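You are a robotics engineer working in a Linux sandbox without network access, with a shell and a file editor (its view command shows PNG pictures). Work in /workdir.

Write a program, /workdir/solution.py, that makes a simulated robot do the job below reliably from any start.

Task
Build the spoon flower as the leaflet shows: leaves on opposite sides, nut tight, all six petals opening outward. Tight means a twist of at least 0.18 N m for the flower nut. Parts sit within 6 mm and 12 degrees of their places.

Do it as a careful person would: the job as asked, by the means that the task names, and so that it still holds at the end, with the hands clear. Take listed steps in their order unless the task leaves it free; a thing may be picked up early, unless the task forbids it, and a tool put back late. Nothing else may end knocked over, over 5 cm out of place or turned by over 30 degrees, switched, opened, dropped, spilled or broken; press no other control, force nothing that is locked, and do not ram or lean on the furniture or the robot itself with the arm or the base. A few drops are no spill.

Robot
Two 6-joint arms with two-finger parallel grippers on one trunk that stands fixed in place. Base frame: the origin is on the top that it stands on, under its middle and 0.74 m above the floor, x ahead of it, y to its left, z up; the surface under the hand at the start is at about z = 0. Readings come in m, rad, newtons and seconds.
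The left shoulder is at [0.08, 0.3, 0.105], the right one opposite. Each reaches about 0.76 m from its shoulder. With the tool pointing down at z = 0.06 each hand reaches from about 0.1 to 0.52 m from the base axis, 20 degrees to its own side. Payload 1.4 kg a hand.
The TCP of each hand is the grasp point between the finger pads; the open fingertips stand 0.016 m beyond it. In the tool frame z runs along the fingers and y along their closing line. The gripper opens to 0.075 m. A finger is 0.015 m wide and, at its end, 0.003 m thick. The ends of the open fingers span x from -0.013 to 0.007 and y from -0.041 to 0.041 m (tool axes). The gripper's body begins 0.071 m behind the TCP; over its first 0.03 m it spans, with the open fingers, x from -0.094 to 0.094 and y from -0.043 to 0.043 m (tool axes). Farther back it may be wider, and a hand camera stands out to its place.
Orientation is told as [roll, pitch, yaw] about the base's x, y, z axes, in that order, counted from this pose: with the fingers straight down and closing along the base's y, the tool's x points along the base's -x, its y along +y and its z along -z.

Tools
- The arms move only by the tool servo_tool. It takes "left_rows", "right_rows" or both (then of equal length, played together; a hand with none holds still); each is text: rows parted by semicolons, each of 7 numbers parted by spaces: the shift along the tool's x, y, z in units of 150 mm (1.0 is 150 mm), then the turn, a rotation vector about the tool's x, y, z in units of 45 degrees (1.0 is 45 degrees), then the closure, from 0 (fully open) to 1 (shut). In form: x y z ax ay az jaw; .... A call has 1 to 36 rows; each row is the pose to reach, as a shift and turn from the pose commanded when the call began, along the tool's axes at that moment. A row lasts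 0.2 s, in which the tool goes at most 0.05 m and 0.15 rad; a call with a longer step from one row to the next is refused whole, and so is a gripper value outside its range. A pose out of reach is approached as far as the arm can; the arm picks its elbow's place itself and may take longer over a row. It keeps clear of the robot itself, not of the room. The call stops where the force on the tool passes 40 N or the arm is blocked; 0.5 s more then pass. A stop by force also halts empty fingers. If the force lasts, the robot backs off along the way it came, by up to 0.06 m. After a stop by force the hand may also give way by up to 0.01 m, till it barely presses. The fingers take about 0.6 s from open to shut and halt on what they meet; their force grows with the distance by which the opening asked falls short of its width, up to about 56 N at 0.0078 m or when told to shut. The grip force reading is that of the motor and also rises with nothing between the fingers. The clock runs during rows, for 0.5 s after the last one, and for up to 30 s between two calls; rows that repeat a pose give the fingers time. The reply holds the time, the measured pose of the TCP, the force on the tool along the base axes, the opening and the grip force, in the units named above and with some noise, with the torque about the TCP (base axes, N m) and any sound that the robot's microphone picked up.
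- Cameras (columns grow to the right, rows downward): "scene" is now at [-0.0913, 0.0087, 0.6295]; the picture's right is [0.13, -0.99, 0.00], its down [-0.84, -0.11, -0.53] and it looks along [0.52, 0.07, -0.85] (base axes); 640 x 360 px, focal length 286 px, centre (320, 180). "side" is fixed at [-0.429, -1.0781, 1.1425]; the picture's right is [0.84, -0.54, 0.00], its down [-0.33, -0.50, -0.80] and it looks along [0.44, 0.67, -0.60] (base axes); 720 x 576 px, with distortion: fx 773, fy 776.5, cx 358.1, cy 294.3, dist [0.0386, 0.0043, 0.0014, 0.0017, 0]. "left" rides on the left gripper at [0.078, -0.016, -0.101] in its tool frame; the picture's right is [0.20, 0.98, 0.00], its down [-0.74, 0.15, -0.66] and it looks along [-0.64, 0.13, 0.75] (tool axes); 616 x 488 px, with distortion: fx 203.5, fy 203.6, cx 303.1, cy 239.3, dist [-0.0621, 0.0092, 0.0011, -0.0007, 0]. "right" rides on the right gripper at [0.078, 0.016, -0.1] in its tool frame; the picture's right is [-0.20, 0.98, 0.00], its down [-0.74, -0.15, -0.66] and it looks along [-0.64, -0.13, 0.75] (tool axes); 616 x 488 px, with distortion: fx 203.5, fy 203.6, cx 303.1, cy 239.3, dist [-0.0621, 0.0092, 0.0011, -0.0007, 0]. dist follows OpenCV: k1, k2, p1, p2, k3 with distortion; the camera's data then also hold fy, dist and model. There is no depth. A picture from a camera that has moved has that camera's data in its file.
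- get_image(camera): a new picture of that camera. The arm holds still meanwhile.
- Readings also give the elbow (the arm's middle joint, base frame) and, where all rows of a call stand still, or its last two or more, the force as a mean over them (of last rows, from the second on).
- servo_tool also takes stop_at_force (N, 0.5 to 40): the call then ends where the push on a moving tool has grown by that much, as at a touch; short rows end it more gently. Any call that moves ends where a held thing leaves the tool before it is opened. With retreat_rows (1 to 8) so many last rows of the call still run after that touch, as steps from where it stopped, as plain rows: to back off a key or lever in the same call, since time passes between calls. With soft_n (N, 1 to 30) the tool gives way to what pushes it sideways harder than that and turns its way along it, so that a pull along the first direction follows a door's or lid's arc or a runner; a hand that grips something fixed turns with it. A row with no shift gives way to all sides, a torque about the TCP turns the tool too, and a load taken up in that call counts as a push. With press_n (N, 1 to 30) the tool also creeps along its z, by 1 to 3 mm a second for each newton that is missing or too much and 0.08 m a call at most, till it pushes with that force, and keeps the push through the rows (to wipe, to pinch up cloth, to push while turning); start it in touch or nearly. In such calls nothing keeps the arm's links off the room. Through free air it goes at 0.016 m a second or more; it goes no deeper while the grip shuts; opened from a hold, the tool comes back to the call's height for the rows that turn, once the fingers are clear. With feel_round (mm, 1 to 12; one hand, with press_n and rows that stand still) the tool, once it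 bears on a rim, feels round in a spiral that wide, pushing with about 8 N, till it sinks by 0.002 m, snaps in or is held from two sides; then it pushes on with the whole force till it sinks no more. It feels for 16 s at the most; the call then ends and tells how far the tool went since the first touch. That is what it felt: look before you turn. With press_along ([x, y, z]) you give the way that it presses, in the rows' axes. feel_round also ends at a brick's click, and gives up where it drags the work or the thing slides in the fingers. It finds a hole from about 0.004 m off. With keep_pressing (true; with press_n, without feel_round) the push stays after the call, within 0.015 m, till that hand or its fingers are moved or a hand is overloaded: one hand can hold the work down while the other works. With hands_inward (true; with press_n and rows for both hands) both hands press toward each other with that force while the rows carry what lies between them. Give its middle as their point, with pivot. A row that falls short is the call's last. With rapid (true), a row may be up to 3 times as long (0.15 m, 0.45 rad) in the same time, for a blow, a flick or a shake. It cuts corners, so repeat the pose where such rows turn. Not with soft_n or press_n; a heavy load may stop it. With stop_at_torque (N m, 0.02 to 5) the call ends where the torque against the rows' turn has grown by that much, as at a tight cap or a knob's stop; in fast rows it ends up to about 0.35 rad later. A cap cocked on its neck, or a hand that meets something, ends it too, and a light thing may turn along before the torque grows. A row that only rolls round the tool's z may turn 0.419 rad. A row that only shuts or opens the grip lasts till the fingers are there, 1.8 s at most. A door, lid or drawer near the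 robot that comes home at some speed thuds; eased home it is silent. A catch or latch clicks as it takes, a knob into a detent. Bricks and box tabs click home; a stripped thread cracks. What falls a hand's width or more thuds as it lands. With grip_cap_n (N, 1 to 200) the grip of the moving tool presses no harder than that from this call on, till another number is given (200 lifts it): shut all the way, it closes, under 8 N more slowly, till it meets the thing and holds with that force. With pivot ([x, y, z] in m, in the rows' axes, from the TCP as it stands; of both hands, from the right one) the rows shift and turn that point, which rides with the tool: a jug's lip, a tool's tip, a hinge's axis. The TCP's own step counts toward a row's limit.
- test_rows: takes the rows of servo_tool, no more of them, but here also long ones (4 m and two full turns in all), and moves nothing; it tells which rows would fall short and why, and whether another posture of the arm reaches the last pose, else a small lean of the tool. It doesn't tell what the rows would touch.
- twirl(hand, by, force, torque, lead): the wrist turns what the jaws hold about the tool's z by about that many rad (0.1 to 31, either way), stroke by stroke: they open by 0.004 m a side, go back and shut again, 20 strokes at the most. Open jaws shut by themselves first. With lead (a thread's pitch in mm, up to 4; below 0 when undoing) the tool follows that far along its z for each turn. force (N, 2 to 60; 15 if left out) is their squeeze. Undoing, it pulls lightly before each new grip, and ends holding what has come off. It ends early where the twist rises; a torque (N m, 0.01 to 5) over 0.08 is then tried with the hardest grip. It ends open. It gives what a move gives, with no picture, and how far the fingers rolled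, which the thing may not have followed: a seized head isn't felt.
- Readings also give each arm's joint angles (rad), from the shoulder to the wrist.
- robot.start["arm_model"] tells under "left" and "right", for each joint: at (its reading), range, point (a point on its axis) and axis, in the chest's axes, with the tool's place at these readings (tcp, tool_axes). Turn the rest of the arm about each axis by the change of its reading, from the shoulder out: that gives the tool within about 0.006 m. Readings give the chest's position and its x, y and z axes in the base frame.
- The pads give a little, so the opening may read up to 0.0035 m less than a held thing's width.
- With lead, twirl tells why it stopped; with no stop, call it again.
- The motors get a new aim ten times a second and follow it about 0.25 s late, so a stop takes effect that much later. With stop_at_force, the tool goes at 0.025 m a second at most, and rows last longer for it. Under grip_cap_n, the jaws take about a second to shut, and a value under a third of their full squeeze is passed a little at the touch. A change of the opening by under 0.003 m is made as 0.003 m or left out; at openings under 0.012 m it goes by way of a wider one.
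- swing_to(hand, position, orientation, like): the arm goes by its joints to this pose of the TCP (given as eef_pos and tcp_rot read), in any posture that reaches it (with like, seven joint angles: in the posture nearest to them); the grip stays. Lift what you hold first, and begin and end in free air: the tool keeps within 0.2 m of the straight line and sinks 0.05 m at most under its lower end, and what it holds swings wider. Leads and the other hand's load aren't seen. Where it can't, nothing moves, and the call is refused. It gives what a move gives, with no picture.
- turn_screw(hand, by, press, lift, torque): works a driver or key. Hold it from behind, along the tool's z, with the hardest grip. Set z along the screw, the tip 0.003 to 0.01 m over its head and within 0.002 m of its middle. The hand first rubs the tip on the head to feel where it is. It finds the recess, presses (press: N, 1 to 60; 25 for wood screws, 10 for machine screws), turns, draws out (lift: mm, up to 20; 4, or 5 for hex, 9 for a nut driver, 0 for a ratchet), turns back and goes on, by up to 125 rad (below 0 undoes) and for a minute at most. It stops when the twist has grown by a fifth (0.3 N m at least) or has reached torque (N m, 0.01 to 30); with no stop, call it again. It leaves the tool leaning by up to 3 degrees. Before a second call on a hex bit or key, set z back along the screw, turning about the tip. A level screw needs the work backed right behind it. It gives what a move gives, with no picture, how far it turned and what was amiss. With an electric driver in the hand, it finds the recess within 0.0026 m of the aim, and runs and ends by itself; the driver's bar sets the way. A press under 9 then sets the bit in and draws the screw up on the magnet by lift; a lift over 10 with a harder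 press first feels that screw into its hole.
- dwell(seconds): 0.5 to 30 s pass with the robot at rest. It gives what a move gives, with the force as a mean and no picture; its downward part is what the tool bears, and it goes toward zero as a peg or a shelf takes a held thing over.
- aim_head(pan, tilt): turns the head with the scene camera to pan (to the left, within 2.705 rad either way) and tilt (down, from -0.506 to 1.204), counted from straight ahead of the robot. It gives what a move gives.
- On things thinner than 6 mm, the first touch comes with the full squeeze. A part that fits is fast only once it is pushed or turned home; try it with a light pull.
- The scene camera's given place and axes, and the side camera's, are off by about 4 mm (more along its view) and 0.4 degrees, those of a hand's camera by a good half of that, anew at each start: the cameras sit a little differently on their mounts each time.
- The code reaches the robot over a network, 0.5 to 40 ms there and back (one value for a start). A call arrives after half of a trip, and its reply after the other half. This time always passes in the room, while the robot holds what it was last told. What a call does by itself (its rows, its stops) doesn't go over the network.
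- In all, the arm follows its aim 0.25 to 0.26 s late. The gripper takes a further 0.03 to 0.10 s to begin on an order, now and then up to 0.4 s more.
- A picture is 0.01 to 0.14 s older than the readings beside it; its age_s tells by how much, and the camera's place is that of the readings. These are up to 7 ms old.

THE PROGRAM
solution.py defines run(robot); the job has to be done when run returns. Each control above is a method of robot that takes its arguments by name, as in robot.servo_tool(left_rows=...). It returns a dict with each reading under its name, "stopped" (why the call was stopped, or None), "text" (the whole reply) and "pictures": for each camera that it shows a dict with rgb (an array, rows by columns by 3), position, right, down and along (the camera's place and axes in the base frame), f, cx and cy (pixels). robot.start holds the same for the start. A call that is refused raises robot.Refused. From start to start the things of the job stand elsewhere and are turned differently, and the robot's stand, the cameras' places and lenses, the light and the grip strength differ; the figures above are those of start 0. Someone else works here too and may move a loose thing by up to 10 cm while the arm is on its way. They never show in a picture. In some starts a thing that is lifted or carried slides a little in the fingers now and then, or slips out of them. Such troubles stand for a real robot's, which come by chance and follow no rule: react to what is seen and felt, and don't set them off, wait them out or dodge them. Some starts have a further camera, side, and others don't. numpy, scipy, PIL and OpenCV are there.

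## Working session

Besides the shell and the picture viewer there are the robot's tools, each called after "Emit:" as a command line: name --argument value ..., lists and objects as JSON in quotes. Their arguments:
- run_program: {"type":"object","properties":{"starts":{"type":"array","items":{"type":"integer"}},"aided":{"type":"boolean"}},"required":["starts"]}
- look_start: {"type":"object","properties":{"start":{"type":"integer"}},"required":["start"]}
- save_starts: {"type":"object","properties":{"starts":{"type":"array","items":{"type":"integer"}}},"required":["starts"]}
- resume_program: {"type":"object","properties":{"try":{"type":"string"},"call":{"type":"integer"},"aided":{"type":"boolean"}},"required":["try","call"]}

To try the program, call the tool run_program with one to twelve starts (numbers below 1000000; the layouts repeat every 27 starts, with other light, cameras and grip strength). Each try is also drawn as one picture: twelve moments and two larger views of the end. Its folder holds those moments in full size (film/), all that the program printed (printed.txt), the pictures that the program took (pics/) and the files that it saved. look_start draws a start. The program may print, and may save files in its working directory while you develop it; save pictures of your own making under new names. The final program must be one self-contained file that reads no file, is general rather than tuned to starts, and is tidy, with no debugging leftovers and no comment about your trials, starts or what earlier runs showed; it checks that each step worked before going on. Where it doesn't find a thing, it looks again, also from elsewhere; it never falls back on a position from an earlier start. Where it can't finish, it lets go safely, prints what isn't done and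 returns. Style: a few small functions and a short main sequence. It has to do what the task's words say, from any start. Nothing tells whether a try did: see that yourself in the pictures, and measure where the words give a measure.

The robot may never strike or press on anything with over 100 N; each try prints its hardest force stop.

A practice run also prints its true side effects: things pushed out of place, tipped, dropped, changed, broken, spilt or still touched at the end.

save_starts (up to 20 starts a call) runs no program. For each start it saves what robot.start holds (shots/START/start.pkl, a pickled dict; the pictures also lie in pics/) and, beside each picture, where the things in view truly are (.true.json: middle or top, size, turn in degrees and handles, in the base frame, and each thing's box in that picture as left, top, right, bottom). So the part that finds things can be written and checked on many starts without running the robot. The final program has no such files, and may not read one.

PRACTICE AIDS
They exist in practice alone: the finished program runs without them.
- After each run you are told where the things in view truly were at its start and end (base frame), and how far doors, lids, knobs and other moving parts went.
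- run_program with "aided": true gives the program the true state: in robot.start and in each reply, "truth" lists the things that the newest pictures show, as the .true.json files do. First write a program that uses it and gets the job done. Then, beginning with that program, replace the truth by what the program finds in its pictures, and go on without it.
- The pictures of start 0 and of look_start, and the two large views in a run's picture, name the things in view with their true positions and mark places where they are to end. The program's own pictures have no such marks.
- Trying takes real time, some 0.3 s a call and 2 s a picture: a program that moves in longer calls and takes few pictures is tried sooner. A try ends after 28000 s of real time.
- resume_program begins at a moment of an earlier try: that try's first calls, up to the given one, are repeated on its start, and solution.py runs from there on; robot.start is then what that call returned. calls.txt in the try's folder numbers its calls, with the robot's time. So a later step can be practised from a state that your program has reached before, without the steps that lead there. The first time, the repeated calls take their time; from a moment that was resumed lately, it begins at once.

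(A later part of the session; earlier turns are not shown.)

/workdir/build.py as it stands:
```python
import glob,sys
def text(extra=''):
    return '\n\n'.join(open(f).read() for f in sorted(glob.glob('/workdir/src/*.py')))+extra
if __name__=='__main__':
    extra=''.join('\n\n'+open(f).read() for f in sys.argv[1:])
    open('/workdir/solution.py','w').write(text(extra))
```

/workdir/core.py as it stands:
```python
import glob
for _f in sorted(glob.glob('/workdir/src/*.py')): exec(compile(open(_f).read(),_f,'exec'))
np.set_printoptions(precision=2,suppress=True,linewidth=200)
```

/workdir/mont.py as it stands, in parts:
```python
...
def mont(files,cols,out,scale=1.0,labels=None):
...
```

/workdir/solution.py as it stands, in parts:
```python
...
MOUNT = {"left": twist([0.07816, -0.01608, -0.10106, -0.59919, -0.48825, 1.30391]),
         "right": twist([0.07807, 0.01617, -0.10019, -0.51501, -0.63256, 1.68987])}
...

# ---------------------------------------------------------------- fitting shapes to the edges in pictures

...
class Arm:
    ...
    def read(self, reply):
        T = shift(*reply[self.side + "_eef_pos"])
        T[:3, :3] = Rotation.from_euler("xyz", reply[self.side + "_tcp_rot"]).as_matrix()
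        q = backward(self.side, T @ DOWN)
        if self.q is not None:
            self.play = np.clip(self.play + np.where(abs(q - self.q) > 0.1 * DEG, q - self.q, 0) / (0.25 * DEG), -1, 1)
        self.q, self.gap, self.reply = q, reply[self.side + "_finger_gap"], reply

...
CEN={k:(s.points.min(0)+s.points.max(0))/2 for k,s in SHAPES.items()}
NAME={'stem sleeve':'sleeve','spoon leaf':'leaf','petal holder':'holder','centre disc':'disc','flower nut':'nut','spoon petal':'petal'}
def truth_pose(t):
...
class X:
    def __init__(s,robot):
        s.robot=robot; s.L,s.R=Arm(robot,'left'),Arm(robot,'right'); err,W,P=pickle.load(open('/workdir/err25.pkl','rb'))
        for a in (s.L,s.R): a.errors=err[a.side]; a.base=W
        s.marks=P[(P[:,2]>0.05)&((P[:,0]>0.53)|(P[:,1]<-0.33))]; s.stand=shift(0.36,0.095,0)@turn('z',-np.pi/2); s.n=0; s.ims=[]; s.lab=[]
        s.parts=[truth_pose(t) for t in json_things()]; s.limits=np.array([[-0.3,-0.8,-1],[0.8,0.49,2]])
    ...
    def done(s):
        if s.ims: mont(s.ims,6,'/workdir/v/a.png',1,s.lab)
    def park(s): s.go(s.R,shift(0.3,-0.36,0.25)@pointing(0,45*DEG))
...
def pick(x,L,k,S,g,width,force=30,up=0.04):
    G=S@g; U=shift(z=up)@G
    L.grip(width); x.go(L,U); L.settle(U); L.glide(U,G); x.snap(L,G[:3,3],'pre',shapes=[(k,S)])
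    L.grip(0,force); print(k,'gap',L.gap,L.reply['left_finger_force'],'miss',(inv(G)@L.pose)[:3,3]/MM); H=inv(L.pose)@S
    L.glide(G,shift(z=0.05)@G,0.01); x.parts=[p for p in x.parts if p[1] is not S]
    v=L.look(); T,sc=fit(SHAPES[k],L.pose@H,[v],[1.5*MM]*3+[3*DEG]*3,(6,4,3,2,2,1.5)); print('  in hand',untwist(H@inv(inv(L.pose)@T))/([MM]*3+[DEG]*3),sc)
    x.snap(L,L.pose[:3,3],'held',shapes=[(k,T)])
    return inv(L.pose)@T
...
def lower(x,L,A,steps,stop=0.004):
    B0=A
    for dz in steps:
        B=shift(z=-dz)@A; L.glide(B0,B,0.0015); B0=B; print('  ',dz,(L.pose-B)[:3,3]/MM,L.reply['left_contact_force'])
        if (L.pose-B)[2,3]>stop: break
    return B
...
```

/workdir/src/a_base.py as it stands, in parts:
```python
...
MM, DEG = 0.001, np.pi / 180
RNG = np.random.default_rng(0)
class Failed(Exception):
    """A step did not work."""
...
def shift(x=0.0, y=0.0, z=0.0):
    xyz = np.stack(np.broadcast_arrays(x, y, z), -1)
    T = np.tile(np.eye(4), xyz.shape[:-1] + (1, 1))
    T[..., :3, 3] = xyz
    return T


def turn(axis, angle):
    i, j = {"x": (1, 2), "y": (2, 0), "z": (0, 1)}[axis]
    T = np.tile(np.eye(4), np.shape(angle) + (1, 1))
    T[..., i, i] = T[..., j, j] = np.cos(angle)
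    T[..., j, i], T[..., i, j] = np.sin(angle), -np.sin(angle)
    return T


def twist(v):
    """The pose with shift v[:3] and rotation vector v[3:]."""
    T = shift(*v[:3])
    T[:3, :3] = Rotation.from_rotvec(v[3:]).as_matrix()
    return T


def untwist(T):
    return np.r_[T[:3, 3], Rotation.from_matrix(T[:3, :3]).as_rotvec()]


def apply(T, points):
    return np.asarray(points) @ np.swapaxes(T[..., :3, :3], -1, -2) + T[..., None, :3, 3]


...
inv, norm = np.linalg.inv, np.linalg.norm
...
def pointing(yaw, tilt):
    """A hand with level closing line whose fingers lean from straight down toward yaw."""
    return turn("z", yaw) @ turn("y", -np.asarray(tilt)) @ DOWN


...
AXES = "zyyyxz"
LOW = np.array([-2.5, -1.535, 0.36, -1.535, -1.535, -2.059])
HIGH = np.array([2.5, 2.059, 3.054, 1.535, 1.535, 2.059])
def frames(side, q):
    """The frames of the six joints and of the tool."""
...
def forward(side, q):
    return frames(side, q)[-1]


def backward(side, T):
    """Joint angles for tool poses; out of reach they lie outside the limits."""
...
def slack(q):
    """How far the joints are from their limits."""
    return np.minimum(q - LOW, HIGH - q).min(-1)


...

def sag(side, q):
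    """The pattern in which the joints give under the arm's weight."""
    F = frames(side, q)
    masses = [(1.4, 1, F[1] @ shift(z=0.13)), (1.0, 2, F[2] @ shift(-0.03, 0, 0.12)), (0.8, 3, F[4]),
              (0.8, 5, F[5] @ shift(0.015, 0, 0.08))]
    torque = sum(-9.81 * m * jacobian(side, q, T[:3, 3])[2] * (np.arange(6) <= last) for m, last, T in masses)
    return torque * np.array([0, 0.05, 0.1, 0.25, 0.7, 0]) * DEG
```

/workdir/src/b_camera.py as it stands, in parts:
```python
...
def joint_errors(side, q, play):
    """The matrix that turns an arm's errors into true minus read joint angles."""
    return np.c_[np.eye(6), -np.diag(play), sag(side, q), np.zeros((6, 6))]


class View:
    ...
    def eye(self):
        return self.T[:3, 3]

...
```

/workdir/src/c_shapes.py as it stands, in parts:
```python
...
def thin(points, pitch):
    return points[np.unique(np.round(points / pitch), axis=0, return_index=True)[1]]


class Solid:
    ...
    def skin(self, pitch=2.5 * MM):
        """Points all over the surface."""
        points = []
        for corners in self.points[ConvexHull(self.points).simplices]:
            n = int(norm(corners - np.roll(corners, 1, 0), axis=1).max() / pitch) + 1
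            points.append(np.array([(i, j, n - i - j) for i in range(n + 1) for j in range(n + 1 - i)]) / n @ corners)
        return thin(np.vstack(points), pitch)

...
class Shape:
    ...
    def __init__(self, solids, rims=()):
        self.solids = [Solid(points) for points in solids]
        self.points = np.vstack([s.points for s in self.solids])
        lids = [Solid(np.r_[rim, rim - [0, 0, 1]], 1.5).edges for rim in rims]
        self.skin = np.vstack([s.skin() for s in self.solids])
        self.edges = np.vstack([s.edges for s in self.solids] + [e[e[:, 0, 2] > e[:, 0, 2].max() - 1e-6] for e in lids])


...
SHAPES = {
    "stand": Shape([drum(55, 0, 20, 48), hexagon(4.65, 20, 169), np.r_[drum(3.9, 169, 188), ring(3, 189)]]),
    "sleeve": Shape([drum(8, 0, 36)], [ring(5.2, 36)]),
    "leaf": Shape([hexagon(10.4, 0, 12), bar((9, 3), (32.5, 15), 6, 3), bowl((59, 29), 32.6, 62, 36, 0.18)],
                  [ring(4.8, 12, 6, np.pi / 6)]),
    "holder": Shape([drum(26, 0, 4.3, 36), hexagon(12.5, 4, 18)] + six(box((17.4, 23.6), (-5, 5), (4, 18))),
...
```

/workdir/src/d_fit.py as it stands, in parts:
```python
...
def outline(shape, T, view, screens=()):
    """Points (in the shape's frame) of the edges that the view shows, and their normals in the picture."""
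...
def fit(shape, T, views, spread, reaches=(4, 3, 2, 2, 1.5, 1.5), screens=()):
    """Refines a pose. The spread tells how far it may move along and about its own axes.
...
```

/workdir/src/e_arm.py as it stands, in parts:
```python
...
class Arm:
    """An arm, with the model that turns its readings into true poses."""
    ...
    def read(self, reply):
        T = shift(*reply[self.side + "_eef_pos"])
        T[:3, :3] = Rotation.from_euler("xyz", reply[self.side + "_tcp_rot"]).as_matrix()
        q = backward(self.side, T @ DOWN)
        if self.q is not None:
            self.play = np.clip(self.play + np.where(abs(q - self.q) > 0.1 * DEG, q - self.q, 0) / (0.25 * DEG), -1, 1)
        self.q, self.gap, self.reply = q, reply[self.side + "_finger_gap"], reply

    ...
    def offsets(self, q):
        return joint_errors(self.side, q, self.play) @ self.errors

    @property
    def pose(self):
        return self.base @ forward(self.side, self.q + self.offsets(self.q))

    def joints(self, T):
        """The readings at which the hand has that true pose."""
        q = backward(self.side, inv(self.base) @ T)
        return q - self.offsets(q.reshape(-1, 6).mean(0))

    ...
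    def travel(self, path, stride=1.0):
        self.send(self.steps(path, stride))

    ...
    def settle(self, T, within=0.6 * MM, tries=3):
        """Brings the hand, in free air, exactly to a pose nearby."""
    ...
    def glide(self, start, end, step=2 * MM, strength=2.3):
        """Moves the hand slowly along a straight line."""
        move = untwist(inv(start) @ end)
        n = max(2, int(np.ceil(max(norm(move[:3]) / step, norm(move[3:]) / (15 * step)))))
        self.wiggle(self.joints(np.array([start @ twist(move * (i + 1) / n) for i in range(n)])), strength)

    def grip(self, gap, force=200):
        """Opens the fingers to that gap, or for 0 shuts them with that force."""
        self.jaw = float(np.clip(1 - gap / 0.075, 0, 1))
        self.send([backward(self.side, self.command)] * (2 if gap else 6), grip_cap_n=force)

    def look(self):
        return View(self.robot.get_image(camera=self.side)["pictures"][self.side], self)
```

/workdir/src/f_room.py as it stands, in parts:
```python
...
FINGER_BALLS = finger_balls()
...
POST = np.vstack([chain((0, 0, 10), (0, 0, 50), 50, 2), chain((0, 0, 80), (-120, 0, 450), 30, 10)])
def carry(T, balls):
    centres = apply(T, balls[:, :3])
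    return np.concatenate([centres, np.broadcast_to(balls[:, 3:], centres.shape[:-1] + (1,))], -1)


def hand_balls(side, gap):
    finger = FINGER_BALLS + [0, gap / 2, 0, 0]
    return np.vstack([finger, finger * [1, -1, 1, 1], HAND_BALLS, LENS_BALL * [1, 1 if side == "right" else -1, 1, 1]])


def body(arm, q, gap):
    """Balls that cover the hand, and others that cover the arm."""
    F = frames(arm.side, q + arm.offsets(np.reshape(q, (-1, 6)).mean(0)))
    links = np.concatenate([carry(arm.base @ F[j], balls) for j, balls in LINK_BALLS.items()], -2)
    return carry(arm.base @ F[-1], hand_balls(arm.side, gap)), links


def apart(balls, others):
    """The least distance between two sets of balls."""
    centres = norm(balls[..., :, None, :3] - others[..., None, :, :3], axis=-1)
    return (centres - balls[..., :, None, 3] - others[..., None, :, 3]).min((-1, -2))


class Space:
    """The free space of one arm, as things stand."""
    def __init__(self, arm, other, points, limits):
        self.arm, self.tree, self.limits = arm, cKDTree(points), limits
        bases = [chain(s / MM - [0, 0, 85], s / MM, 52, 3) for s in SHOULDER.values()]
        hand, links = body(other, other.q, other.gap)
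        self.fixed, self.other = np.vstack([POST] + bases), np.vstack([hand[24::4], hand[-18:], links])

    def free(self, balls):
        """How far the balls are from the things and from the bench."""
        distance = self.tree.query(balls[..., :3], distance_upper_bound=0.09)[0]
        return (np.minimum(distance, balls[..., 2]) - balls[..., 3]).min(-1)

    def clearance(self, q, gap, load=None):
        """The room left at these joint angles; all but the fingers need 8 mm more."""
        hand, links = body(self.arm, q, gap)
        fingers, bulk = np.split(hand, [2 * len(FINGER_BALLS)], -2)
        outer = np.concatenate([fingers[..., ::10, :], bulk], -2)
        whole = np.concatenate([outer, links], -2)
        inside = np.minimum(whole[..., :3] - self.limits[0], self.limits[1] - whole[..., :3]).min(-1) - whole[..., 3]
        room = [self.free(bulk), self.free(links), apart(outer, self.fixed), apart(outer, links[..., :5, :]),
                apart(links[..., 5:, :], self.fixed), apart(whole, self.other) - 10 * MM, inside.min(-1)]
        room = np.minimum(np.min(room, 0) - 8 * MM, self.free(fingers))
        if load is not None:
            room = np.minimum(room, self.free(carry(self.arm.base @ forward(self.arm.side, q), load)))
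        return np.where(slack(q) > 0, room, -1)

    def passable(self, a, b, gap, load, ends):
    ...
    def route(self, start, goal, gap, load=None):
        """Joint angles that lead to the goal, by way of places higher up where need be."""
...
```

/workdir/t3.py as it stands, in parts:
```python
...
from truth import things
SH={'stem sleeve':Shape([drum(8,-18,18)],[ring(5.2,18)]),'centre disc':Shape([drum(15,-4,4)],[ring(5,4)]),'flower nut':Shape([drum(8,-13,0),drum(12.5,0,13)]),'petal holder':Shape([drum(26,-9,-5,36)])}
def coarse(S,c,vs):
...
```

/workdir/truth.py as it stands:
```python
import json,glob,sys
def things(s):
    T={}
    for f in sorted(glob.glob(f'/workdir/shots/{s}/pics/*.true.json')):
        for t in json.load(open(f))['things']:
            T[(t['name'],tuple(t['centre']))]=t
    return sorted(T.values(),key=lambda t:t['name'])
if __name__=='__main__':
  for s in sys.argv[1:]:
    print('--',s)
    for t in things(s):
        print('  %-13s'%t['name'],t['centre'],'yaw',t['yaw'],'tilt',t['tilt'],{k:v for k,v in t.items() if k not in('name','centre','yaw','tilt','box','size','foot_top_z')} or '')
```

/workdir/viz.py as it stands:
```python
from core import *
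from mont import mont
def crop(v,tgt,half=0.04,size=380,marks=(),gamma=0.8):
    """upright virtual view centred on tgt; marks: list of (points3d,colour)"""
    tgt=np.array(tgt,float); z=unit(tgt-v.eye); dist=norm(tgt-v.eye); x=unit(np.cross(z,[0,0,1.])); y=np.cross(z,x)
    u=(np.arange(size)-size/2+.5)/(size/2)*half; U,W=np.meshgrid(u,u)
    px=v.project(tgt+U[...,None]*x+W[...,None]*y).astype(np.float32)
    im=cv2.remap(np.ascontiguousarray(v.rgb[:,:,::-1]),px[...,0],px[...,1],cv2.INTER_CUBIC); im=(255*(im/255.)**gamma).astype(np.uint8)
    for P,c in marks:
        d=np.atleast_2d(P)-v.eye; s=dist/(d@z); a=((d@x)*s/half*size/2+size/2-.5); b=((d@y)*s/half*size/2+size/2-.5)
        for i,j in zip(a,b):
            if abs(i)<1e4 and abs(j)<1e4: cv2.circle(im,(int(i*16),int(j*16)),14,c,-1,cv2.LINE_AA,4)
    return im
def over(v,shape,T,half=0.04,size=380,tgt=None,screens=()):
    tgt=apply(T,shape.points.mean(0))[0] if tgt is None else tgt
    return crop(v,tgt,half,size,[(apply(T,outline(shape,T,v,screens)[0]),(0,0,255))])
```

```bash
cd /workdir && cat > src/g_world.py <<'E'
# ---------------------------------------------------------------- what is known of the bench

class Part:
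    def __init__(self, kind, T):
        self.kind, self.shape, self.T = kind, SHAPES[kind], T
        self.built, self.arm, self.hold = False, None, None

    @property
    def middle(self):
        return apply(self.T, self.shape.middle)[0]

    def load(self):
        """Balls that cover the part, in the frame of the hand that holds it."""
        points = apply(self.hold, thin(self.shape.skin, 5 * MM))
        return np.c_[points, np.full(len(points), MM)]


class World:
    def __init__(self, robot):
        self.robot, self.left, self.right = robot, Arm(robot, "left"), Arm(robot, "right")
        self.arms, self.parts, self.stand = (self.left, self.right), [], None
        self.clutter, self.limits = np.array([[0, 0, -1.0]]), np.array([[-0.35, -0.8, -1], [0.9, 0.9, 2]])

    def other(self, arm):
        return self.right if arm is self.left else self.left

    def held(self, arm):
        return next((part for part in self.parts if part.arm is arm), None)

    def space(self, arm, without=(), alone=False):
        """The arm's free space; alone, the other arm is taken to be out of the way."""
        for part in self.parts:
            if part.arm:
                part.T = part.arm.pose @ part.hold
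        things = [part for part in self.parts if part.arm is not arm and part not in without]
        points = np.vstack([self.clutter] + [apply(part.T, part.shape.skin) for part in things])
        return Space(arm, None if alone else self.other(arm), points, self.limits)

    def move(self, arm, T):
        """Takes the hand to a pose along a free way, sending the other arm off if it is in the way."""
        part, goal = self.held(arm), arm.joints(T)
        load = part.load() if part else None
        room = [self.space(arm, alone=alone).clearance(goal, arm.gap, load) for alone in (False, True)]
        if room[1] < -2 * MM:
            raise Failed(f"the {arm.side} arm has no room where it is to go")
        if room[0] < min(room[1], 10 * MM):
            self.park(self.other(arm))
        try:
            way = self.space(arm).route(arm.q, goal, arm.gap, load)
        except Failed:
            self.park(self.other(arm))
            way = self.space(arm).route(arm.q, goal, arm.gap, load)
        for q in way:
            arm.travel([q])

    def park(self, arm):
        """Folds the arm up, turned away from the other one."""
        part = self.held(arm)
        load, space = part.load() if part else None, self.space(arm)
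        sign = 1 if arm is self.left else -1
        folded = np.array([[sign * pan, -20, 75, 80, 0, 0] for pan in (25, 10, 0, -10)]) * DEG
        for q in space.route(arm.q, folded[np.minimum(space.clearance(folded, arm.gap, load), 0.02).argmax()], arm.gap, load):
            arm.travel([q])
E
python3 - <<'E'
t=open('src/f_room.py').read()
t=t.replace('''        hand, links = body(other, other.q, other.gap)
        self.fixed, self.other = np.vstack([POST] + bases), np.vstack([hand[24::4], hand[-18:], links])
''','''        self.fixed, self.other = np.vstack([POST] + bases), np.array([[0, 0, -9, 0]])
        if other:
            hand, links = body(other, other.q, other.gap)
            self.other = np.vstack([hand[:2 * len(FINGER_BALLS):7], hand[2 * len(FINGER_BALLS):], links])
''').replace("fingers[..., ::10, :]","fingers[..., ::7, :]")
t=t.replace('''        if load is not None:
            room = np.minimum(room, self.free(carry(self.arm.base @ forward(self.arm.side, q), load)))
''','''        if load is not None:
            load = carry(self.arm.true(q), load)
            room = np.min([room, self.free(load), apart(load[..., ::5, :], np.r_[self.fixed, self.other])], 0)
''').replace("q + arm.offsets(np.reshape(q, (-1, 6)).mean(0))","q + arm.offsets(q)")
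open('src/f_room.py','w').write(t)
t=open('src/a_base.py').read()
a=t.index('def sag(')
t=t[:a]+'''def sag(side, q):
    """The pattern in which the joints give under the arm's weight."""
    F = frames(side, q)
    torque = np.zeros(np.shape(q))
    for mass, link, centre in (1.4, 1, (0, 0, 0.13)), (1, 2, (-0.03, 0, 0.12)), (0.8, 4, (0, 0, 0)), (0.8, 5, (0.015, 0, 0.08)):
        for j in range(1, link + 1):
            lever = apply(F[link], centre)[..., 0, :] - F[j][..., :3, 3]
            torque[..., j] -= 9.81 * mass * np.cross(F[j][..., :3, "xyz".index(AXES[j])], lever)[..., 2]
    return torque * np.array([0, 0.05, 0.1, 0.25, 0.7, 0]) * DEG
'''
open('src/a_base.py','w').write(t)
t=open('src/e_arm.py').read()
t=t.replace('''        return joint_errors(self.side, q, self.play) @ self.errors

    @property
    def pose(self):
        return self.base @ forward(self.side, self.q + self.offsets(self.q))
''','''        return self.errors[:6] - self.errors[6:12] * self.play + self.errors[12] * sag(self.side, q)

    def true(self, q):
        return self.base @ forward(self.side, q + self.offsets(q))

    @property
    def pose(self):
        return self.true(self.q)
''').replace("return q - self.offsets(q.reshape(-1, 6).mean(0))","return q - self.offsets(q - self.errors[:6])")
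open('src/e_arm.py','w').write(t)
t=open('src/c_shapes.py').read()
t=t.replace("        self.skin = np","        self.middle = (self.points.min(0) + self.points.max(0)) / 2\n        self.skin = np")
open('src/c_shapes.py','w').write(t)
E
cat > src/h_grasp.py <<'E'
# ---------------------------------------------------------------- choosing a grasp

PAD = shift(2 * MM, 0, 11.5 * MM)      # the spot on the finger pads that meets a part
BOWL = np.array([21.3, 0, 50.1])       # where a petal is widest
WIDTH = {"sleeve": 16 * MM, "leaf": 18 * MM, "holder": 47.2 * MM, "disc": 30 * MM, "nut": 25 * MM, "petal": 37 * MM}
SPARE, LIFT = 12 * MM, 35 * MM         # how much wider than a part the fingers open, and from how high they come
LYING = {"leaf": turn("y", 20 * DEG), "petal": turn("y", 58 * DEG)}


@functools.cache
def grasps(kind):
    """Poses of the hand in the part's frame."""
    around = np.arange(0, 360, 12)
    spots, yaws, tilts = {
        "sleeve": ([(0, 0, 18), (0, 0, 25)], around, np.arange(0, 91, 9)),
        "leaf": ([(0, 0, 6), (0, 0, 8.5)], (-150, -30, 30, 150), np.arange(-20, 66, 5)),
        "holder": ([(0, 0, 12.5)], np.arange(30, 360, 60), np.arange(-10, 46, 5)),
        "disc": ([(0, 0, 7.7)], around, np.arange(0, 41, 5)),
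        "nut": ([(0, 0, 19)], around, np.arange(0, 41, 5)),
        "petal": ([BOWL], (0, 180), np.arange(-180, 180, 4)),
    }[kind]
    poses = np.array([shift(*np.array(spot) * MM) @ pointing(yaw * DEG, tilt * DEG) @ inv(PAD)
                      for spot in spots for yaw in yaws for tilt in tilts])
    balls = carry(poses, hand_balls("left", WIDTH[kind] + 4 * MM))
    return poses[(cKDTree(SHAPES[kind].skin).query(balls[..., :3])[0] - balls[..., 3]).min(1) > MM]


def room_at(space, poses, gap, load=None):
    """The clearance at these hand poses; out of easy reach it is negative."""
    q = space.arm.joints(poses)
    room, near = np.full(poses.shape[:-2], -1.0), slack(q) > 4 * DEG
    if near.any():
        room[near] = space.clearance(q[near], gap, load)
    return room


def room_to_pick(space, poses, width):
    """The clearance while the hand comes down to these poses and shuts."""
    room = room_at(space, poses, width + SPARE)
    for lift, gap in (LIFT, width + SPARE), (LIFT / 3, width + SPARE), (0, width):
        good = room > -2 * MM
        room[good] = np.minimum(room[good], room_at(space, shift(z=lift) @ poses[good], gap))
    return room


def resting(kind, x, y, yaw, lean=None):
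    """The pose of a part that rests on the bench."""
    lean = LYING.get(kind, np.eye(4)) if lean is None else lean
    middle = apply(lean, SHAPES[kind].middle)[0]
    return shift(x, y) @ turn("z", yaw) @ shift(-middle[0], -middle[1], -apply(lean, SHAPES[kind].points)[:, 2].min()) @ lean


def better_place(world, part, wanted):
    """An arm, a grasp and a place to put the part, from where the left hand can take it as wanted."""
    width, best = WIDTH[part.kind], (-np.inf, None)
    spaces = {arm: world.space(arm, [part], alone=True) for arm in world.arms}
    rooms = {arm: room_to_pick(space, part.T @ grasps(part.kind), width) for arm, space in spaces.items()}
    least = min(MM, max(room.max() for room in rooms.values()) - MM)
    if least < -3 * MM:
        raise Failed(f"no room to take a {part.kind}")
    lean = turn("y", np.pi / 2) if part.kind == "sleeve" and abs(part.T[2, 2]) < 0.5 else None
    for attempt in range(600):
        place = resting(part.kind, RNG.uniform(0.12, 0.5), RNG.uniform(-0.2, 0.5), RNG.uniform(0, 2 * np.pi), lean)
        if spaces[world.left].tree.query(apply(place, part.shape.skin[::10]))[0].min() < 22 * MM:
            continue
        after = min(room_to_pick(spaces[world.left], place @ wanted[::1 + len(wanted) // 40], width).max(), 3 * MM)
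        for arm, room in rooms.items():
            good = np.flatnonzero(room >= least)
            good = RNG.permutation(good)[:40]
            there = room_to_pick(spaces[arm], place @ grasps(part.kind)[good], width)
            merit = np.minimum(room[good], 5 * MM) + np.minimum(there, 3 * MM) + max(after, -0.02) - norm(place[:2, 3] - [0.3, 0.2]) / 200
            if len(good) and there[merit.argmax()] > 0 and merit.max() > best[0]:
                best = merit.max(), (arm, grasps(part.kind)[good[merit.argmax()]], place, after > 0)
        if attempt > 60 and best[1] and best[1][3]:
            break
    if not best[1]:
        raise Failed(f"no place for a {part.kind}")
    return best[1][:3]
E
cat > xlib.py <<'E'
import sys,pickle,os,time; sys.path.insert(0,'/workdir')
from viz import over,crop
from mont import mont
np.set_printoptions(precision=2,suppress=True,linewidth=200)
NAME={'stem sleeve':'sleeve','spoon leaf':'leaf','petal holder':'holder','centre disc':'disc','flower nut':'nut','spoon petal':'petal'}
U6=np.array([MM]*3+[DEG]*3); IMS=[];LAB=[]
def truth_pose(t):
    k=NAME[t['name']]; return k,shift(*t['centre'])@turn('z',t['yaw']*DEG)@turn('y',t['tilt']*DEG)@shift(*-SHAPES[k].middle)
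def snap(a,tgt,label='',half=0.045,shapes=()):
    v=a.look(); IMS.append(crop(v,tgt,half,300,[(apply(T,outline(SHAPES[k],T,v)[0]),(0,0,255)) for k,T in shapes])); LAB.append(label); return v
def tell(w,k,p,label=''):
    tr=w.robot.get_image(camera='scene')['truth']; t=min([t for t in tr if NAME.get(t['name'],t['name'])==k],key=lambda t:norm(np.array(t['centre'][:len(p)])-p)); print(label,k,t['centre'],t['yaw'],t['tilt']); return t
def setup(robot):
    w=World(robot); err,W,P=pickle.load(open('/workdir/err25.pkl','rb'))
    for a in w.arms: a.errors=err[a.side]; a.base=W
    w.clutter=np.vstack([P[(P[:,2]>0.05)&((P[:,0]>0.53)|(P[:,1]<-0.33))]]+[shift(*c)[:3,3]+np.mgrid[-a:a:.004,-b:b:.004,.005:.011:.005].reshape(3,-1).T for c,a,b in(((.37,.28,0),.135,.075),((.363,-.072,0),.14,.085))])
    w.limits=np.array([[-0.35,-0.8,-1],[0.8,0.49,2]])
    w.stand=Part('stand',shift(0.36,0.095,0)@turn('z',-np.pi/2)); w.stand.built=True
    w.parts=[w.stand]+[Part(*truth_pose(t)) for t in robot.get_image(camera='scene')['truth'] if t['name'] in NAME]
    for p in w.parts: p.built=norm(p.middle[:2]-[0.36,0.095])<0.05
    print(len(w.parts),'parts'); return w
def take(w,a,part,g,force=30):
    G=part.T@g; U=shift(z=LIFT)@G; a.grip(WIDTH[part.kind]+SPARE); w.move(a,U); a.settle(U); a.glide(U,G)
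    miss=(inv(G)@a.pose)[:3,3]/MM; a.grip(0,force); print(' take',a.side,part.kind,'gap',a.gap,'miss',miss,'tilt',round(np.arccos(-g[2,2])/DEG))
    part.arm,part.hold=a,inv(a.pose)@part.T; a.glide(G,shift(z=0.04)@G,0.008)
    v=a.look(); T,sc=fit(part.shape,a.pose@part.hold,[v],[1.5*MM]*3+[3*DEG]*3,(6,4,3,2,2,1.5)); print('  in hand',untwist(inv(a.pose@part.hold)@T)/U6,round(sc,2)); part.hold=inv(a.pose)@T
def put(w,a,part,place):
    G=shift(z=MM)@place@inv(part.hold); U=shift(z=LIFT)@G; w.move(a,U); a.glide(U,G); a.grip(WIDTH[part.kind]+SPARE); part.arm=None; part.T=place; a.glide(G,U,0.008)
def fetch(w,part,wanted,merit):
    for i in range(3):
        room=room_to_pick(w.space(w.left,[part],True),part.T@wanted,WIDTH[part.kind])
        if room.max()>0.5*MM: return take(w,w.left,part,wanted[(np.minimum(room,4*MM)/MM+merit-99*(room<0.5*MM)).argmax()])
        t=time.time(); a,g,place=better_place(w,part,wanted); print('stage',place[:2,3],time.time()-t); take(w,a,part,g); put(w,a,part,place)
def lower(L,A,steps,stop=0.004):
    B0=A
    for dz in steps:
        B=shift(z=-dz)@A; L.glide(B0,B,0.0015); B0=B; print('  ',dz,(L.pose-B)[:3,3]/MM,L.reply['left_contact_force'])
        if (L.pose-B)[2,3]>stop: break
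    return B
def thread(w,part,yaws,prefer,depths,let=True):
    L=w.left; g=grasps(part.kind); P=shift(0.36,0.095,0.194)@turn('z',np.array(yaws)*DEG); q=L.joints(P[:,None]@g)
    tilt=np.arccos(-g[:,2,2])/DEG; sl=np.minimum(slack(q),slack(L.joints(shift(z=0.012)@P[:,None]@g)))/DEG
    sc=np.minimum(sl,8)-abs(tilt-prefer)*0.1-abs(q[...,4])/DEG*0.02; ok=sl.max(0)>4
    fetch(w,part,g[ok],sc.max(0)[ok]); q=L.joints(P@inv(part.hold)); P=P[(np.minimum(slack(q)/DEG,8)-abs(q[...,4])/DEG*0.02).argmax()]
    A=P@inv(part.hold); w.move(L,shift(z=0.012)@A); L.settle(A); snap(L,P[:3,3],part.kind,shapes=[(part.kind,L.pose@part.hold),('stand',w.stand.T)])
    B=lower(L,A,depths); snap(L,L.pose[:3,3],'low',0.06)
    if let:
        L.grip(WIDTH[part.kind]+SPARE); part.arm=None; w.robot.dwell(seconds=0.5); part.T=truth_pose(tell(w,part.kind,(L.pose@part.hold)[:3,3]-[0,0,0.005]))[1]; part.built=True; L.glide(B,B@shift(z=-0.045),0.01)
    return B
def loose(w,k): return [p for p in w.parts if p.kind==k and not p.built]
def run(robot):
    w=setup(robot)
    try: main(w,w.left,w.right)
    finally:
        if IMS: mont(IMS,6,'/workdir/v/a.png',1,LAB)
E
cat > x1.py <<'E'
def main(w,L,R):
    w.park(R); A=np.arange(0,360,10)
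    thread(w,loose(w,'sleeve')[1],A,36,(0.01,0.03,0.07))
    thread(w,loose(w,'leaf')[0],[150],25,(0.01,0.02,0.03,0.07))
    thread(w,loose(w,'sleeve')[0],A,36,(0.01,0.03,0.07))
    thread(w,loose(w,'holder')[0],np.arange(30,360,60),35,(0.01,0.02,0.028,0.04))
    thread(w,loose(w,'disc')[0],A,30,(0.01,0.02))
E
python3 build.py xlib.py x1.py
```

```text
(no output)
```

Emit:
resume_program --try "015_start25" --call 72 --aided true

```text
start 25: the program crashed; ended at 149 s after 4 calls; force stops 0; side effects: none; picture: runs/016_start25/film.png
truly, at the start (base frame, m): stem sleeve middle [0.086, 0.112, 0.018], turned 22.0 degrees; stem sleeve middle [0.141, 0.072, 0.018], turned -142.0 degrees; stem sleeve middle [0.304, -0.023, 0.028], turned 31.0 degrees; spoon leaf middle [0.197, 0.145, 0.012], turned 96.0 degrees; spoon leaf middle [0.434, -0.151, 0.022], turned 9.0 degrees; petal holder middle [0.315, -0.252, 0.009], turned -32.0 degrees; centre disc middle [0.519, -0.215, 0.004], turned -156.0 degrees; spoon petal middle [0.496, 0.159, 0.003], turned -26.0 degrees; spoon petal middle [0.246, 0.361, 0.007], turned 100.0 degrees; spoon petal middle [0.519, 0.287, 0.004], turned 118.0 degrees; spoon petal middle [0.389, 0.23, 0.011], turned 91.0 degrees; spoon petal middle [0.431, 0.383, 0.003], turned 166.0 degrees; spoon petal middle [0.452, 0.284, 0.013], turned -15.0 degrees; flower nut middle [0.462, 0.095, 0.013], turned -166.0 degrees; spool nut middle [0.38, -0.4, 0.098], turned -90.0 degrees; petal board middle [0.37, 0.28, 0.012], turned -90.0 degrees
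truly, at the end (base frame, m): stem sleeve middle [0.086, 0.112, 0.018], turned 22.0 degrees; stem sleeve middle [0.141, 0.072, 0.018], turned -142.0 degrees; stem sleeve middle [0.359, 0.095, 0.038], turned 59.0 degrees; spoon leaf middle [0.197, 0.145, 0.012], turned 96.0 degrees; spoon leaf middle [0.394, 0.075, 0.077], turned -30.0 degrees; petal holder middle [0.315, -0.252, 0.009], turned -32.0 degrees; centre disc middle [0.519, -0.215, 0.004], turned -156.0 degrees; spoon petal middle [0.496, 0.159, 0.003], turned -26.0 degrees; spoon petal middle [0.246, 0.361, 0.007], turned 100.0 degrees; spoon petal middle [0.519, 0.287, 0.004], turned 118.0 degrees; spoon petal middle [0.389, 0.23, 0.011], turned 91.0 degrees; spoon petal middle [0.431, 0.383, 0.003], turned 166.0 degrees; spoon petal middle [0.452, 0.284, 0.013], turned -15.0 degrees; flower nut middle [0.462, 0.095, 0.013], turned -166.0 degrees; flower stand middle [0.36, 0.095, 0.095], turned -90.0 degrees; petal board middle [0.37, 0.28, 0.012], turned -90.0 degrees
15 parts
Traceback (most recent call last):
  File "solution.py", line 879, in run
    try: main(w,w.left,w.right)
         ~~~~^^^^^^^^^^^^^^^^^^
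  File "solution.py", line 886, in main
    thread(w,loose(w,'sleeve')[1],A,36,(0.01,0.03,0.07))
    ~~~~~~^^^^^^^^^^^^^^^^^^^^^^^^^^^^^^^^^^^^^^^^^^^^^^
  File "solution.py", line 867, in thread
    L=w.left; g=grasps(part.kind); P=shift(0.36,0.095,0.194)@turn('z',np.array(yaws)*DEG); q=L.joints(P[:,None]@g)
                                                                                             ~~~~~~~~^^^^^^^^^^^^^
  File "solution.py", line 517, in joints
    return q - self.offsets(q - self.errors[:6])
               ~~~~~~~~~~~~^^^^^^^^^^^^^^^^^^^^^
  File "solution.py", line 505, in offsets
    return self.errors[:6] - self.errors[6:12] * self.play + self.errors[12] * sag(self.side, q)
                                                                               ~~~^^^^^^^^^^^^^^
  File "solution.py", line 127, in sag
    lever = apply(F[link], centre)[..., 0, :] - F[j][..., :3, 3]
            ~~~~~^^^^^^^^^^^^^^^^^
  File "solution.py", line 48, in apply
    return np.asarray(points) @ np.swapaxes(T[..., :3, :3], -1, -2) + T[..., None, :3, 3]
           ~~~~~~~~~~~~~~~~~~~~~~~~~~~~~~~~~~~~~~~~~~~~~~~~~~~~~~~~~^~~~~~~~~~~~~~~~~~~~~
ValueError: operands could not be broadcast together with shapes (36,660,3) (36,660,1,3)
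```

```bash
cd /workdir && sed -i 's/return np.asarray(points) @ np.swapaxes/return np.atleast_2d(points) @ np.swapaxes/' src/a_base.py && cat > mock.py <<'E'
"""dry run: python3 mock.py START  (kinematics only, pictures are stale)"""
import sys,pickle,numpy as np,runpy,time
from scipy.spatial.transform import Rotation as Rot
from truth import things
import core
class Mock:
    class Refused(Exception): pass
    def __init__(s,n):
        s.start=pickle.load(open(f'/workdir/shots/{n}/start.pkl','rb')); s.truth=things(n); s.T={}; s.gap={'left':.075,'right':.075}; s.calls=0; s.t=0
        for h in s.gap:
            T=core.shift(*s.start[h+'_eef_pos']); T[:3,:3]=Rot.from_euler('xyz',s.start[h+'_tcp_rot']).as_matrix(); s.T[h]=T@core.DOWN
    def reply(s):
        r={'stopped':None,'text':'','time_s':s.t}; s.calls+=1
        for h,T in s.T.items(): r.update({h+'_eef_pos':T[:3,3].tolist(),h+'_tcp_rot':Rot.from_matrix((T@core.DOWN)[:3,:3]).as_euler('xyz').tolist(),h+'_finger_gap':s.gap[h],h+'_finger_force':0,h+'_contact_force':[0,0,0],h+'_wrist_torque':[0,0,0]})
        return r
    def swing_to(s,**k): return s.reply()
    def dwell(s,**k): return s.reply()
    def aim_head(s,**k): return s.reply()
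    def servo_tool(s,rapid=False,**k):
        for h in s.T:
            if h+'_rows' in k:
                R=np.array([r.split() for r in k[h+'_rows'].split(';')],float); assert len(R)<=36; P=[s.T[h]]+[s.T[h]@core.twist(r[:6]*np.repeat([.15,np.pi/4],3)) for r in R]
                for a,b in zip(P,P[1:]):
                    d=core.untwist(np.linalg.inv(a)@b); assert np.linalg.norm(d[:3])<.05*(1+2*rapid) and np.linalg.norm(d[3:])<.15*(1+2*rapid),d
                    if core.slack(core.backward(h,b))<0: print('mock: beyond limits',core.backward(h,b)/core.DEG)
                s.T[h]=P[-1]; s.gap[h]=max(0.075*(1-R[-1,6]),0.016 if R[-1,6]==1 else 0); s.t+=.2*len(R)+.5
        return s.reply()
    def get_image(s,camera):
        p=dict(s.start['pictures'][camera])
        if camera in s.T:
            C=s.T[camera]@core.MOUNT[camera]; p.update(position=C[:3,3],right=C[:3,0],down=C[:3,1],along=C[:3,2])
        return {'pictures':{camera:p},'truth':s.truth}
if __name__=='__main__':
    m=Mock(int(sys.argv[1])); t=time.time(); runpy.run_path('/workdir/solution.py')['run'](m); print('calls',m.calls,'sim',m.t,'real',time.time()-t)
E
python3 build.py xlib.py x1.py; python3 mock.py 25
```

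```text
15 parts
 take left sleeve gap 0.016 miss [ 0.1   0.46 -0.18] tilt 36
  in hand [ 0.29 -0.39  1.96 -0.96 -1.13  0.04] 0.23
   0.01 [-0.03  0.02 -0.01] [0, 0, 0]
   0.03 [-0.03  0.02 -0.02] [0, 0, 0]
   0.07 [-0.04  0.02 -0.03] [0, 0, 0]
 sleeve [0.304, -0.023, 0.028] 31.0 0
 take left leaf gap 0.016 miss [-0.04  0.03 -0.05] tilt 25
  in hand [ 0.27 -1.1  -1.08 -0.56 -0.78  0.7 ] 0.18
   0.01 [-0.03  0.02  0.  ] [0, 0, 0]
   0.02 [-0.03  0.02 -0.  ] [0, 0, 0]
   0.03 [-0.04  0.02 -0.  ] [0, 0, 0]
   0.07 [-0.04  0.03 -0.02] [0, 0, 0]
 leaf [0.197, 0.145, 0.012] 96.0 20
 take left sleeve gap 0.016 miss [-0.    0.04  0.02] tilt 36
  in hand [ 0.03 -0.57  1.88 -1.58  0.66 -0.  ] 0.22
   0.01 [-0.03  0.02 -0.01] [0, 0, 0]
   0.03 [-0.03  0.02 -0.02] [0, 0, 0]
   0.07 [-0.03  0.03 -0.03] [0, 0, 0]
 sleeve [0.304, -0.023, 0.028] 31.0 0
 take left holder gap 0.016 miss [0.41 0.02 0.29] tilt 35
mock: beyond limits [-64.18  66.84  18.52  59.81   2.57   1.23]
mock: beyond limits [-64.36  66.57  18.84  59.45   2.21   0.87]
mock: beyond limits [-64.54  66.3   19.15  59.09   1.85   0.51]
mock: beyond limits [-65.1   65.46  20.13  57.97   0.73  -0.61]
  in hand [-0.19  0.08  0.12  0.05 -0.46 -0.08] 0.13
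   0.01 [-0.03  0.02 -0.01] [0, 0, 0]
   0.02 [-0.03  0.02 -0.01] [0, 0, 0]
   0.028 [-0.03  0.03 -0.01] [0, 0, 0]
   0.04 [-0.03  0.03 -0.02] [0, 0, 0]
 holder [0.315, -0.252, 0.009] -32.0 0
stage [0.24 0.05] 0.5606210231781006
 take right disc gap 0.016 miss [ 0.03  0.02 -0.  ] tilt 25
  in hand [ 0.05 -0.49 -0.09  0.44 -0.39  0.01] 0.12
 take left disc gap 0.016 miss [0.04 0.06 0.02] tilt 30
  in hand [ 0.05  0.44  0.64 -0.29 -0.35 -0.02] 0.21
   0.01 [-0.03  0.03 -0.01] [0, 0, 0]
   0.02 [-0.03  0.03 -0.01] [0, 0, 0]
 disc [0.519, -0.215, 0.004] -156.0 0
calls 102 sim 245.10000000000002 real 16.52233624458313
```

```bash
cd /workdir && sed -i 's/LOW = np.array(\[-2.5, -1.535, 0.36,/LOW = np.array([-2.5, -1.535, 0.55,/' src/a_base.py && python3 build.py xlib.py x1.py
```

```text
(no output)
```

Emit:
resume_program --try "015_start25" --call 72 --aided true

```text
start 25: the program crashed; ended at 219 s after 34 calls; force stops 0; side effects: none; picture: runs/017_start25/film.png
truly, at the start (base frame, m): stem sleeve middle [0.086, 0.112, 0.018], turned 22.0 degrees; stem sleeve middle [0.141, 0.072, 0.018], turned -142.0 degrees; stem sleeve middle [0.304, -0.023, 0.028], turned 31.0 degrees; spoon leaf middle [0.197, 0.145, 0.012], turned 96.0 degrees; spoon leaf middle [0.434, -0.151, 0.022], turned 9.0 degrees; petal holder middle [0.315, -0.252, 0.009], turned -32.0 degrees; centre disc middle [0.519, -0.215, 0.004], turned -156.0 degrees; spoon petal middle [0.496, 0.159, 0.003], turned -26.0 degrees; spoon petal middle [0.246, 0.361, 0.007], turned 100.0 degrees; spoon petal middle [0.519, 0.287, 0.004], turned 118.0 degrees; spoon petal middle [0.389, 0.23, 0.011], turned 91.0 degrees; spoon petal middle [0.431, 0.383, 0.003], turned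 166.0 degrees; spoon petal middle [0.452, 0.284, 0.013], turned -15.0 degrees; flower nut middle [0.462, 0.095, 0.013], turned -166.0 degrees; spool nut middle [0.38, -0.4, 0.098], turned -90.0 degrees; petal board middle [0.37, 0.28, 0.012], turned -90.0 degrees
truly, at the end (base frame, m): stem sleeve middle [0.086, 0.112, 0.018], turned 22.0 degrees; stem sleeve middle [0.36, 0.095, 0.087], turned -80.0 degrees; stem sleeve middle [0.359, 0.095, 0.038], turned 59.0 degrees; spoon leaf middle [0.197, 0.145, 0.012], turned 96.0 degrees; spoon leaf middle [0.394, 0.075, 0.077], turned -30.0 degrees; petal holder middle [0.315, -0.252, 0.009], turned -32.0 degrees; centre disc middle [0.519, -0.215, 0.004], turned -156.0 degrees; spoon petal middle [0.496, 0.159, 0.003], turned -26.0 degrees; spoon petal middle [0.246, 0.361, 0.007], turned 100.0 degrees; spoon petal middle [0.519, 0.287, 0.004], turned 118.0 degrees; spoon petal middle [0.389, 0.23, 0.011], turned 91.0 degrees; spoon petal middle [0.431, 0.383, 0.003], turned 166.0 degrees; spoon petal middle [0.452, 0.284, 0.013], turned -15.0 degrees; flower nut middle [0.462, 0.095, 0.013], turned -166.0 degrees; flower stand middle [0.36, 0.095, 0.095], turned -90.0 degrees; petal board middle [0.37, 0.28, 0.012], turned -90.0 degrees
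15 parts
 take left sleeve gap 0.0152 miss [-0.9   0.23 -0.58] tilt 36
  in hand [ 0.77  3.28 -0.88 -1.56  2.91 -0.25] 0.66
   0.01 [0.29 0.02 0.29] [1.1, -1.1, 1.0]
   0.03 [ 1.   -0.42  1.33] [2.5, -1.6, 0.1]
   0.07 [ 2.24 -0.99  9.84] [1.2, -1.4, 3.4]
 sleeve [0.36, 0.095, 0.087] -80.0 2
Traceback (most recent call last):
  File "solution.py", line 879, in run
    try: main(w,w.left,w.right)
         ~~~~^^^^^^^^^^^^^^^^^^
  File "solution.py", line 887, in main
    thread(w,loose(w,'leaf')[0],[150],25,(0.01,0.02,0.03,0.07))
    ~~~~~~^^^^^^^^^^^^^^^^^^^^^^^^^^^^^^^^^^^^^^^^^^^^^^^^^^^^^
  File "solution.py", line 870, in thread
    fetch(w,part,g[ok],sc.max(0)[ok]); q=L.joints(P@inv(part.hold)); P=P[(np.minimum(slack(q)/DEG,8)-abs(q[...,4])/DEG*0.02).argmax()]
    ~~~~~^^^^^^^^^^^^^^^^^^^^^^^^^^^^
  File "solution.py", line 858, in fetch
    if room.max()>0.5*MM: return take(w,w.left,part,wanted[(np.minimum(room,4*MM)/MM+merit-99*(room<0.5*MM)).argmax()])
                                 ~~~~^^^^^^^^^^^^^^^^^^^^^^^^^^^^^^^^^^^^^^^^^^^^^^^^^^^^^^^^^^^^^^^^^^^^^^^^^^^^^^^^^^
  File "solution.py", line 849, in take
    G=part.T@g; U=shift(z=LIFT)@G; a.grip(WIDTH[part.kind]+SPARE); w.move(a,U); a.settle(U); a.glide(U,G)
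                                                                                             ~~~~~~~^^^^^
  File "solution.py", line 565, in glide
    self.wiggle(self.joints(np.array([start @ twist(move * (i + 1) / n) for i in range(n)])), strength)
    ~~~~~~~~~~~^^^^^^^^^^^^^^^^^^^^^^^^^^^^^^^^^^^^^^^^^^^^^^^^^^^^^^^^^^^^^^^^^^^^^^^^^^^^^^^^^^^^^^^^
  File "solution.py", line 550, in wiggle
    self.send(path - self.bias + np.outer(sizes * (-1) ** np.arange(len(sizes)), WIGGLE), rapid=True)
    ~~~~~~~~~^^^^^^^^^^^^^^^^^^^^^^^^^^^^^^^^^^^^^^^^^^^^^^^^^^^^^^^^^^^^^^^^^^^^^^^^^^^^^^^^^^^^^^^^
  File "solution.py", line 530, in send
    raise Failed(f"the {self.side} arm stopped: {reason}")
<run_path>.Failed: the left arm stopped: out of reach
```

View /workdir/v/a.png

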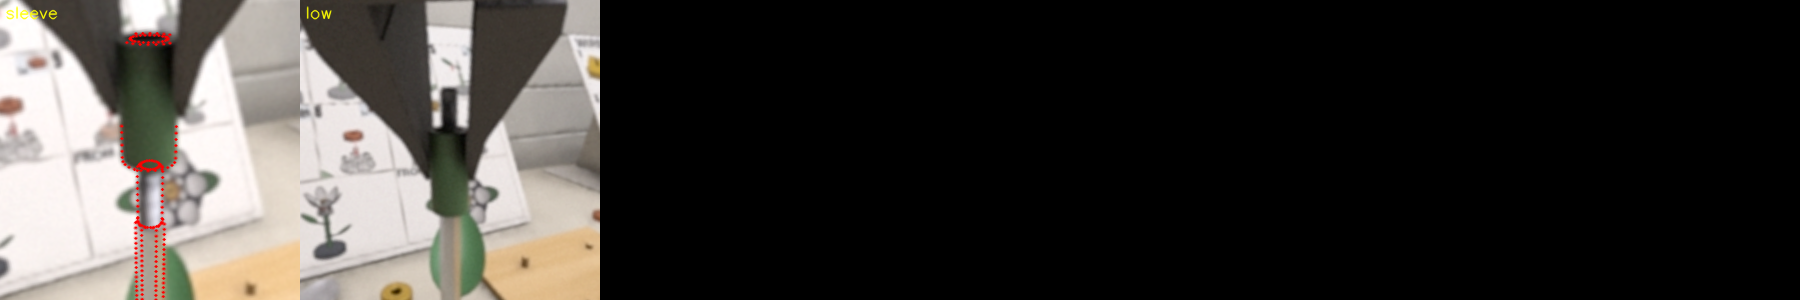

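```bash
cd /workdir && tail -3 runs/017_start25/calls.txt; cat > x1.py <<'E'
def main(w,L,R):
    print(L.q/DEG, L.pose[:3,3], {k:v for k,v in w.robot.start.items() if 'reach' in k})
    w.move(L,shift(0.3,0.3,0.25)@pointing(0,45*DEG)); w.park(R)
    rng=np.random.default_rng(0); sp=Space(L,R,np.array([[0,0,-1.]]),np.array([[-2,-2,-1],[2,2,2]])); out=[]
    while len(out)<260:
        T=shift(rng.uniform(-0.05,0.33),rng.uniform(-0.1,0.5),rng.uniform(0.02,0.12))@pointing(rng.uniform(-np.pi,np.pi),rng.uniform(-0.2,0.85)); q=backward('left',T)
        if slack(q)<2*DEG: continue
        c=sp.clearance(L.q*0+q-L.offsets(q),0.04)
        if c<-0.03 or c>0.03 and q[2]<150*DEG: continue
        rows=';'.join(' '.join('%.6f'%x for x in np.r_[untwist(inv(L.command)@forward('left',L.q+(q-L.q)*t))/np.repeat([.15,np.pi/4],3),0.47]) for t in (0.35,0.7,1))
        try: r=w.robot.test_rows(left_rows=rows); out.append((q,c,r['text']))
        except Exception as e: pass
    pickle.dump(out,open('/workdir/selfcol.pkl','wb'))
E
python3 build.py xlib.py x1.py
```

```text
104 215.3 s servo_tool
105 217.9 s servo_tool
106 218.7 s swing_to
```

Emit:
resume_program --try "017_start25" --call 106 --aided true

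```text
start 25: the program ran to its end; ended at 230 s after 265 calls; force stops 0; side effects: none; picture: runs/018_start25/film.png
truly, at the start (base frame, m): stem sleeve middle [0.086, 0.112, 0.018], turned 22.0 degrees; stem sleeve middle [0.141, 0.072, 0.018], turned -142.0 degrees; stem sleeve middle [0.304, -0.023, 0.028], turned 31.0 degrees; spoon leaf middle [0.197, 0.145, 0.012], turned 96.0 degrees; spoon leaf middle [0.434, -0.151, 0.022], turned 9.0 degrees; petal holder middle [0.315, -0.252, 0.009], turned -32.0 degrees; centre disc middle [0.519, -0.215, 0.004], turned -156.0 degrees; spoon petal middle [0.496, 0.159, 0.003], turned -26.0 degrees; spoon petal middle [0.246, 0.361, 0.007], turned 100.0 degrees; spoon petal middle [0.519, 0.287, 0.004], turned 118.0 degrees; spoon petal middle [0.389, 0.23, 0.011], turned 91.0 degrees; spoon petal middle [0.431, 0.383, 0.003], turned 166.0 degrees; spoon petal middle [0.452, 0.284, 0.013], turned -15.0 degrees; flower nut middle [0.462, 0.095, 0.013], turned -166.0 degrees; spool nut middle [0.38, -0.4, 0.098], turned -90.0 degrees; petal board middle [0.37, 0.28, 0.012], turned -90.0 degrees
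truly, at the end (base frame, m): stem sleeve middle [0.086, 0.112, 0.018], turned 22.0 degrees; stem sleeve middle [0.36, 0.095, 0.087], turned -80.0 degrees; stem sleeve middle [0.359, 0.095, 0.038], turned 59.0 degrees; spoon leaf middle [0.197, 0.145, 0.012], turned 96.0 degrees; spoon leaf middle [0.394, 0.075, 0.077], turned -30.0 degrees; petal holder middle [0.315, -0.252, 0.009], turned -32.0 degrees; centre disc middle [0.519, -0.215, 0.004], turned -156.0 degrees; spoon petal middle [0.496, 0.159, 0.003], turned -26.0 degrees; spoon petal middle [0.246, 0.361, 0.007], turned 100.0 degrees; spoon petal middle [0.519, 0.287, 0.004], turned 118.0 degrees; spoon petal middle [0.389, 0.23, 0.011], turned 91.0 degrees; spoon petal middle [0.431, 0.383, 0.003], turned 166.0 degrees; spoon petal middle [0.452, 0.284, 0.013], turned -15.0 degrees; flower nut middle [0.462, 0.095, 0.013], turned -166.0 degrees; petal board middle [0.37, 0.28, 0.012], turned -90.0 degrees; spool nut middle [0.38, -0.4, 0.098], turned -90.0 degrees
15 parts
[-42.87 -34.54 154.86  18.17  17.95   5.19] [0.2  0.11 0.04] {}
```

```bash
cd /workdir && python3 - <<'E'
from core import *
import pickle,re,collections
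o=pickle.load(open('selfcol.pkl','rb'))
print(collections.Counter(re.sub(r'[-\d.]+','#',t)[:260] for q,c,t in o).most_common(6))
E
```

```text
[('every row is in reach', 150), ("left hand would fall short: row # (row #: the arm would meet the robot's body; short by # m and # rad; no clear posture reaches the last pose from here; it does with the tool turned by [#, #, #] rad about the base axes)", 56), ("left hand would fall short: row # (row #: the arm would meet the robot's body; short by # m and # rad; no clear posture reaches the last pose from here)", 40), ("left hand would fall short: row # (row #: the arm would meet the robot's body; short by # m and # rad; another posture of the arm reaches the last pose)", 9), ('left hand would fall short: row # (row #: joint # at its end (# is at the shoulder); short by # m and # rad; another posture of the arm reaches the last pose)', 3), ("left hand would fall short: row #, # (row #: the arm would meet the robot's body; short by # m and # rad; no clear posture reaches the last pose from here; it does with the tool turned by [#, #, #] rad about the base axes)", 1)]
```

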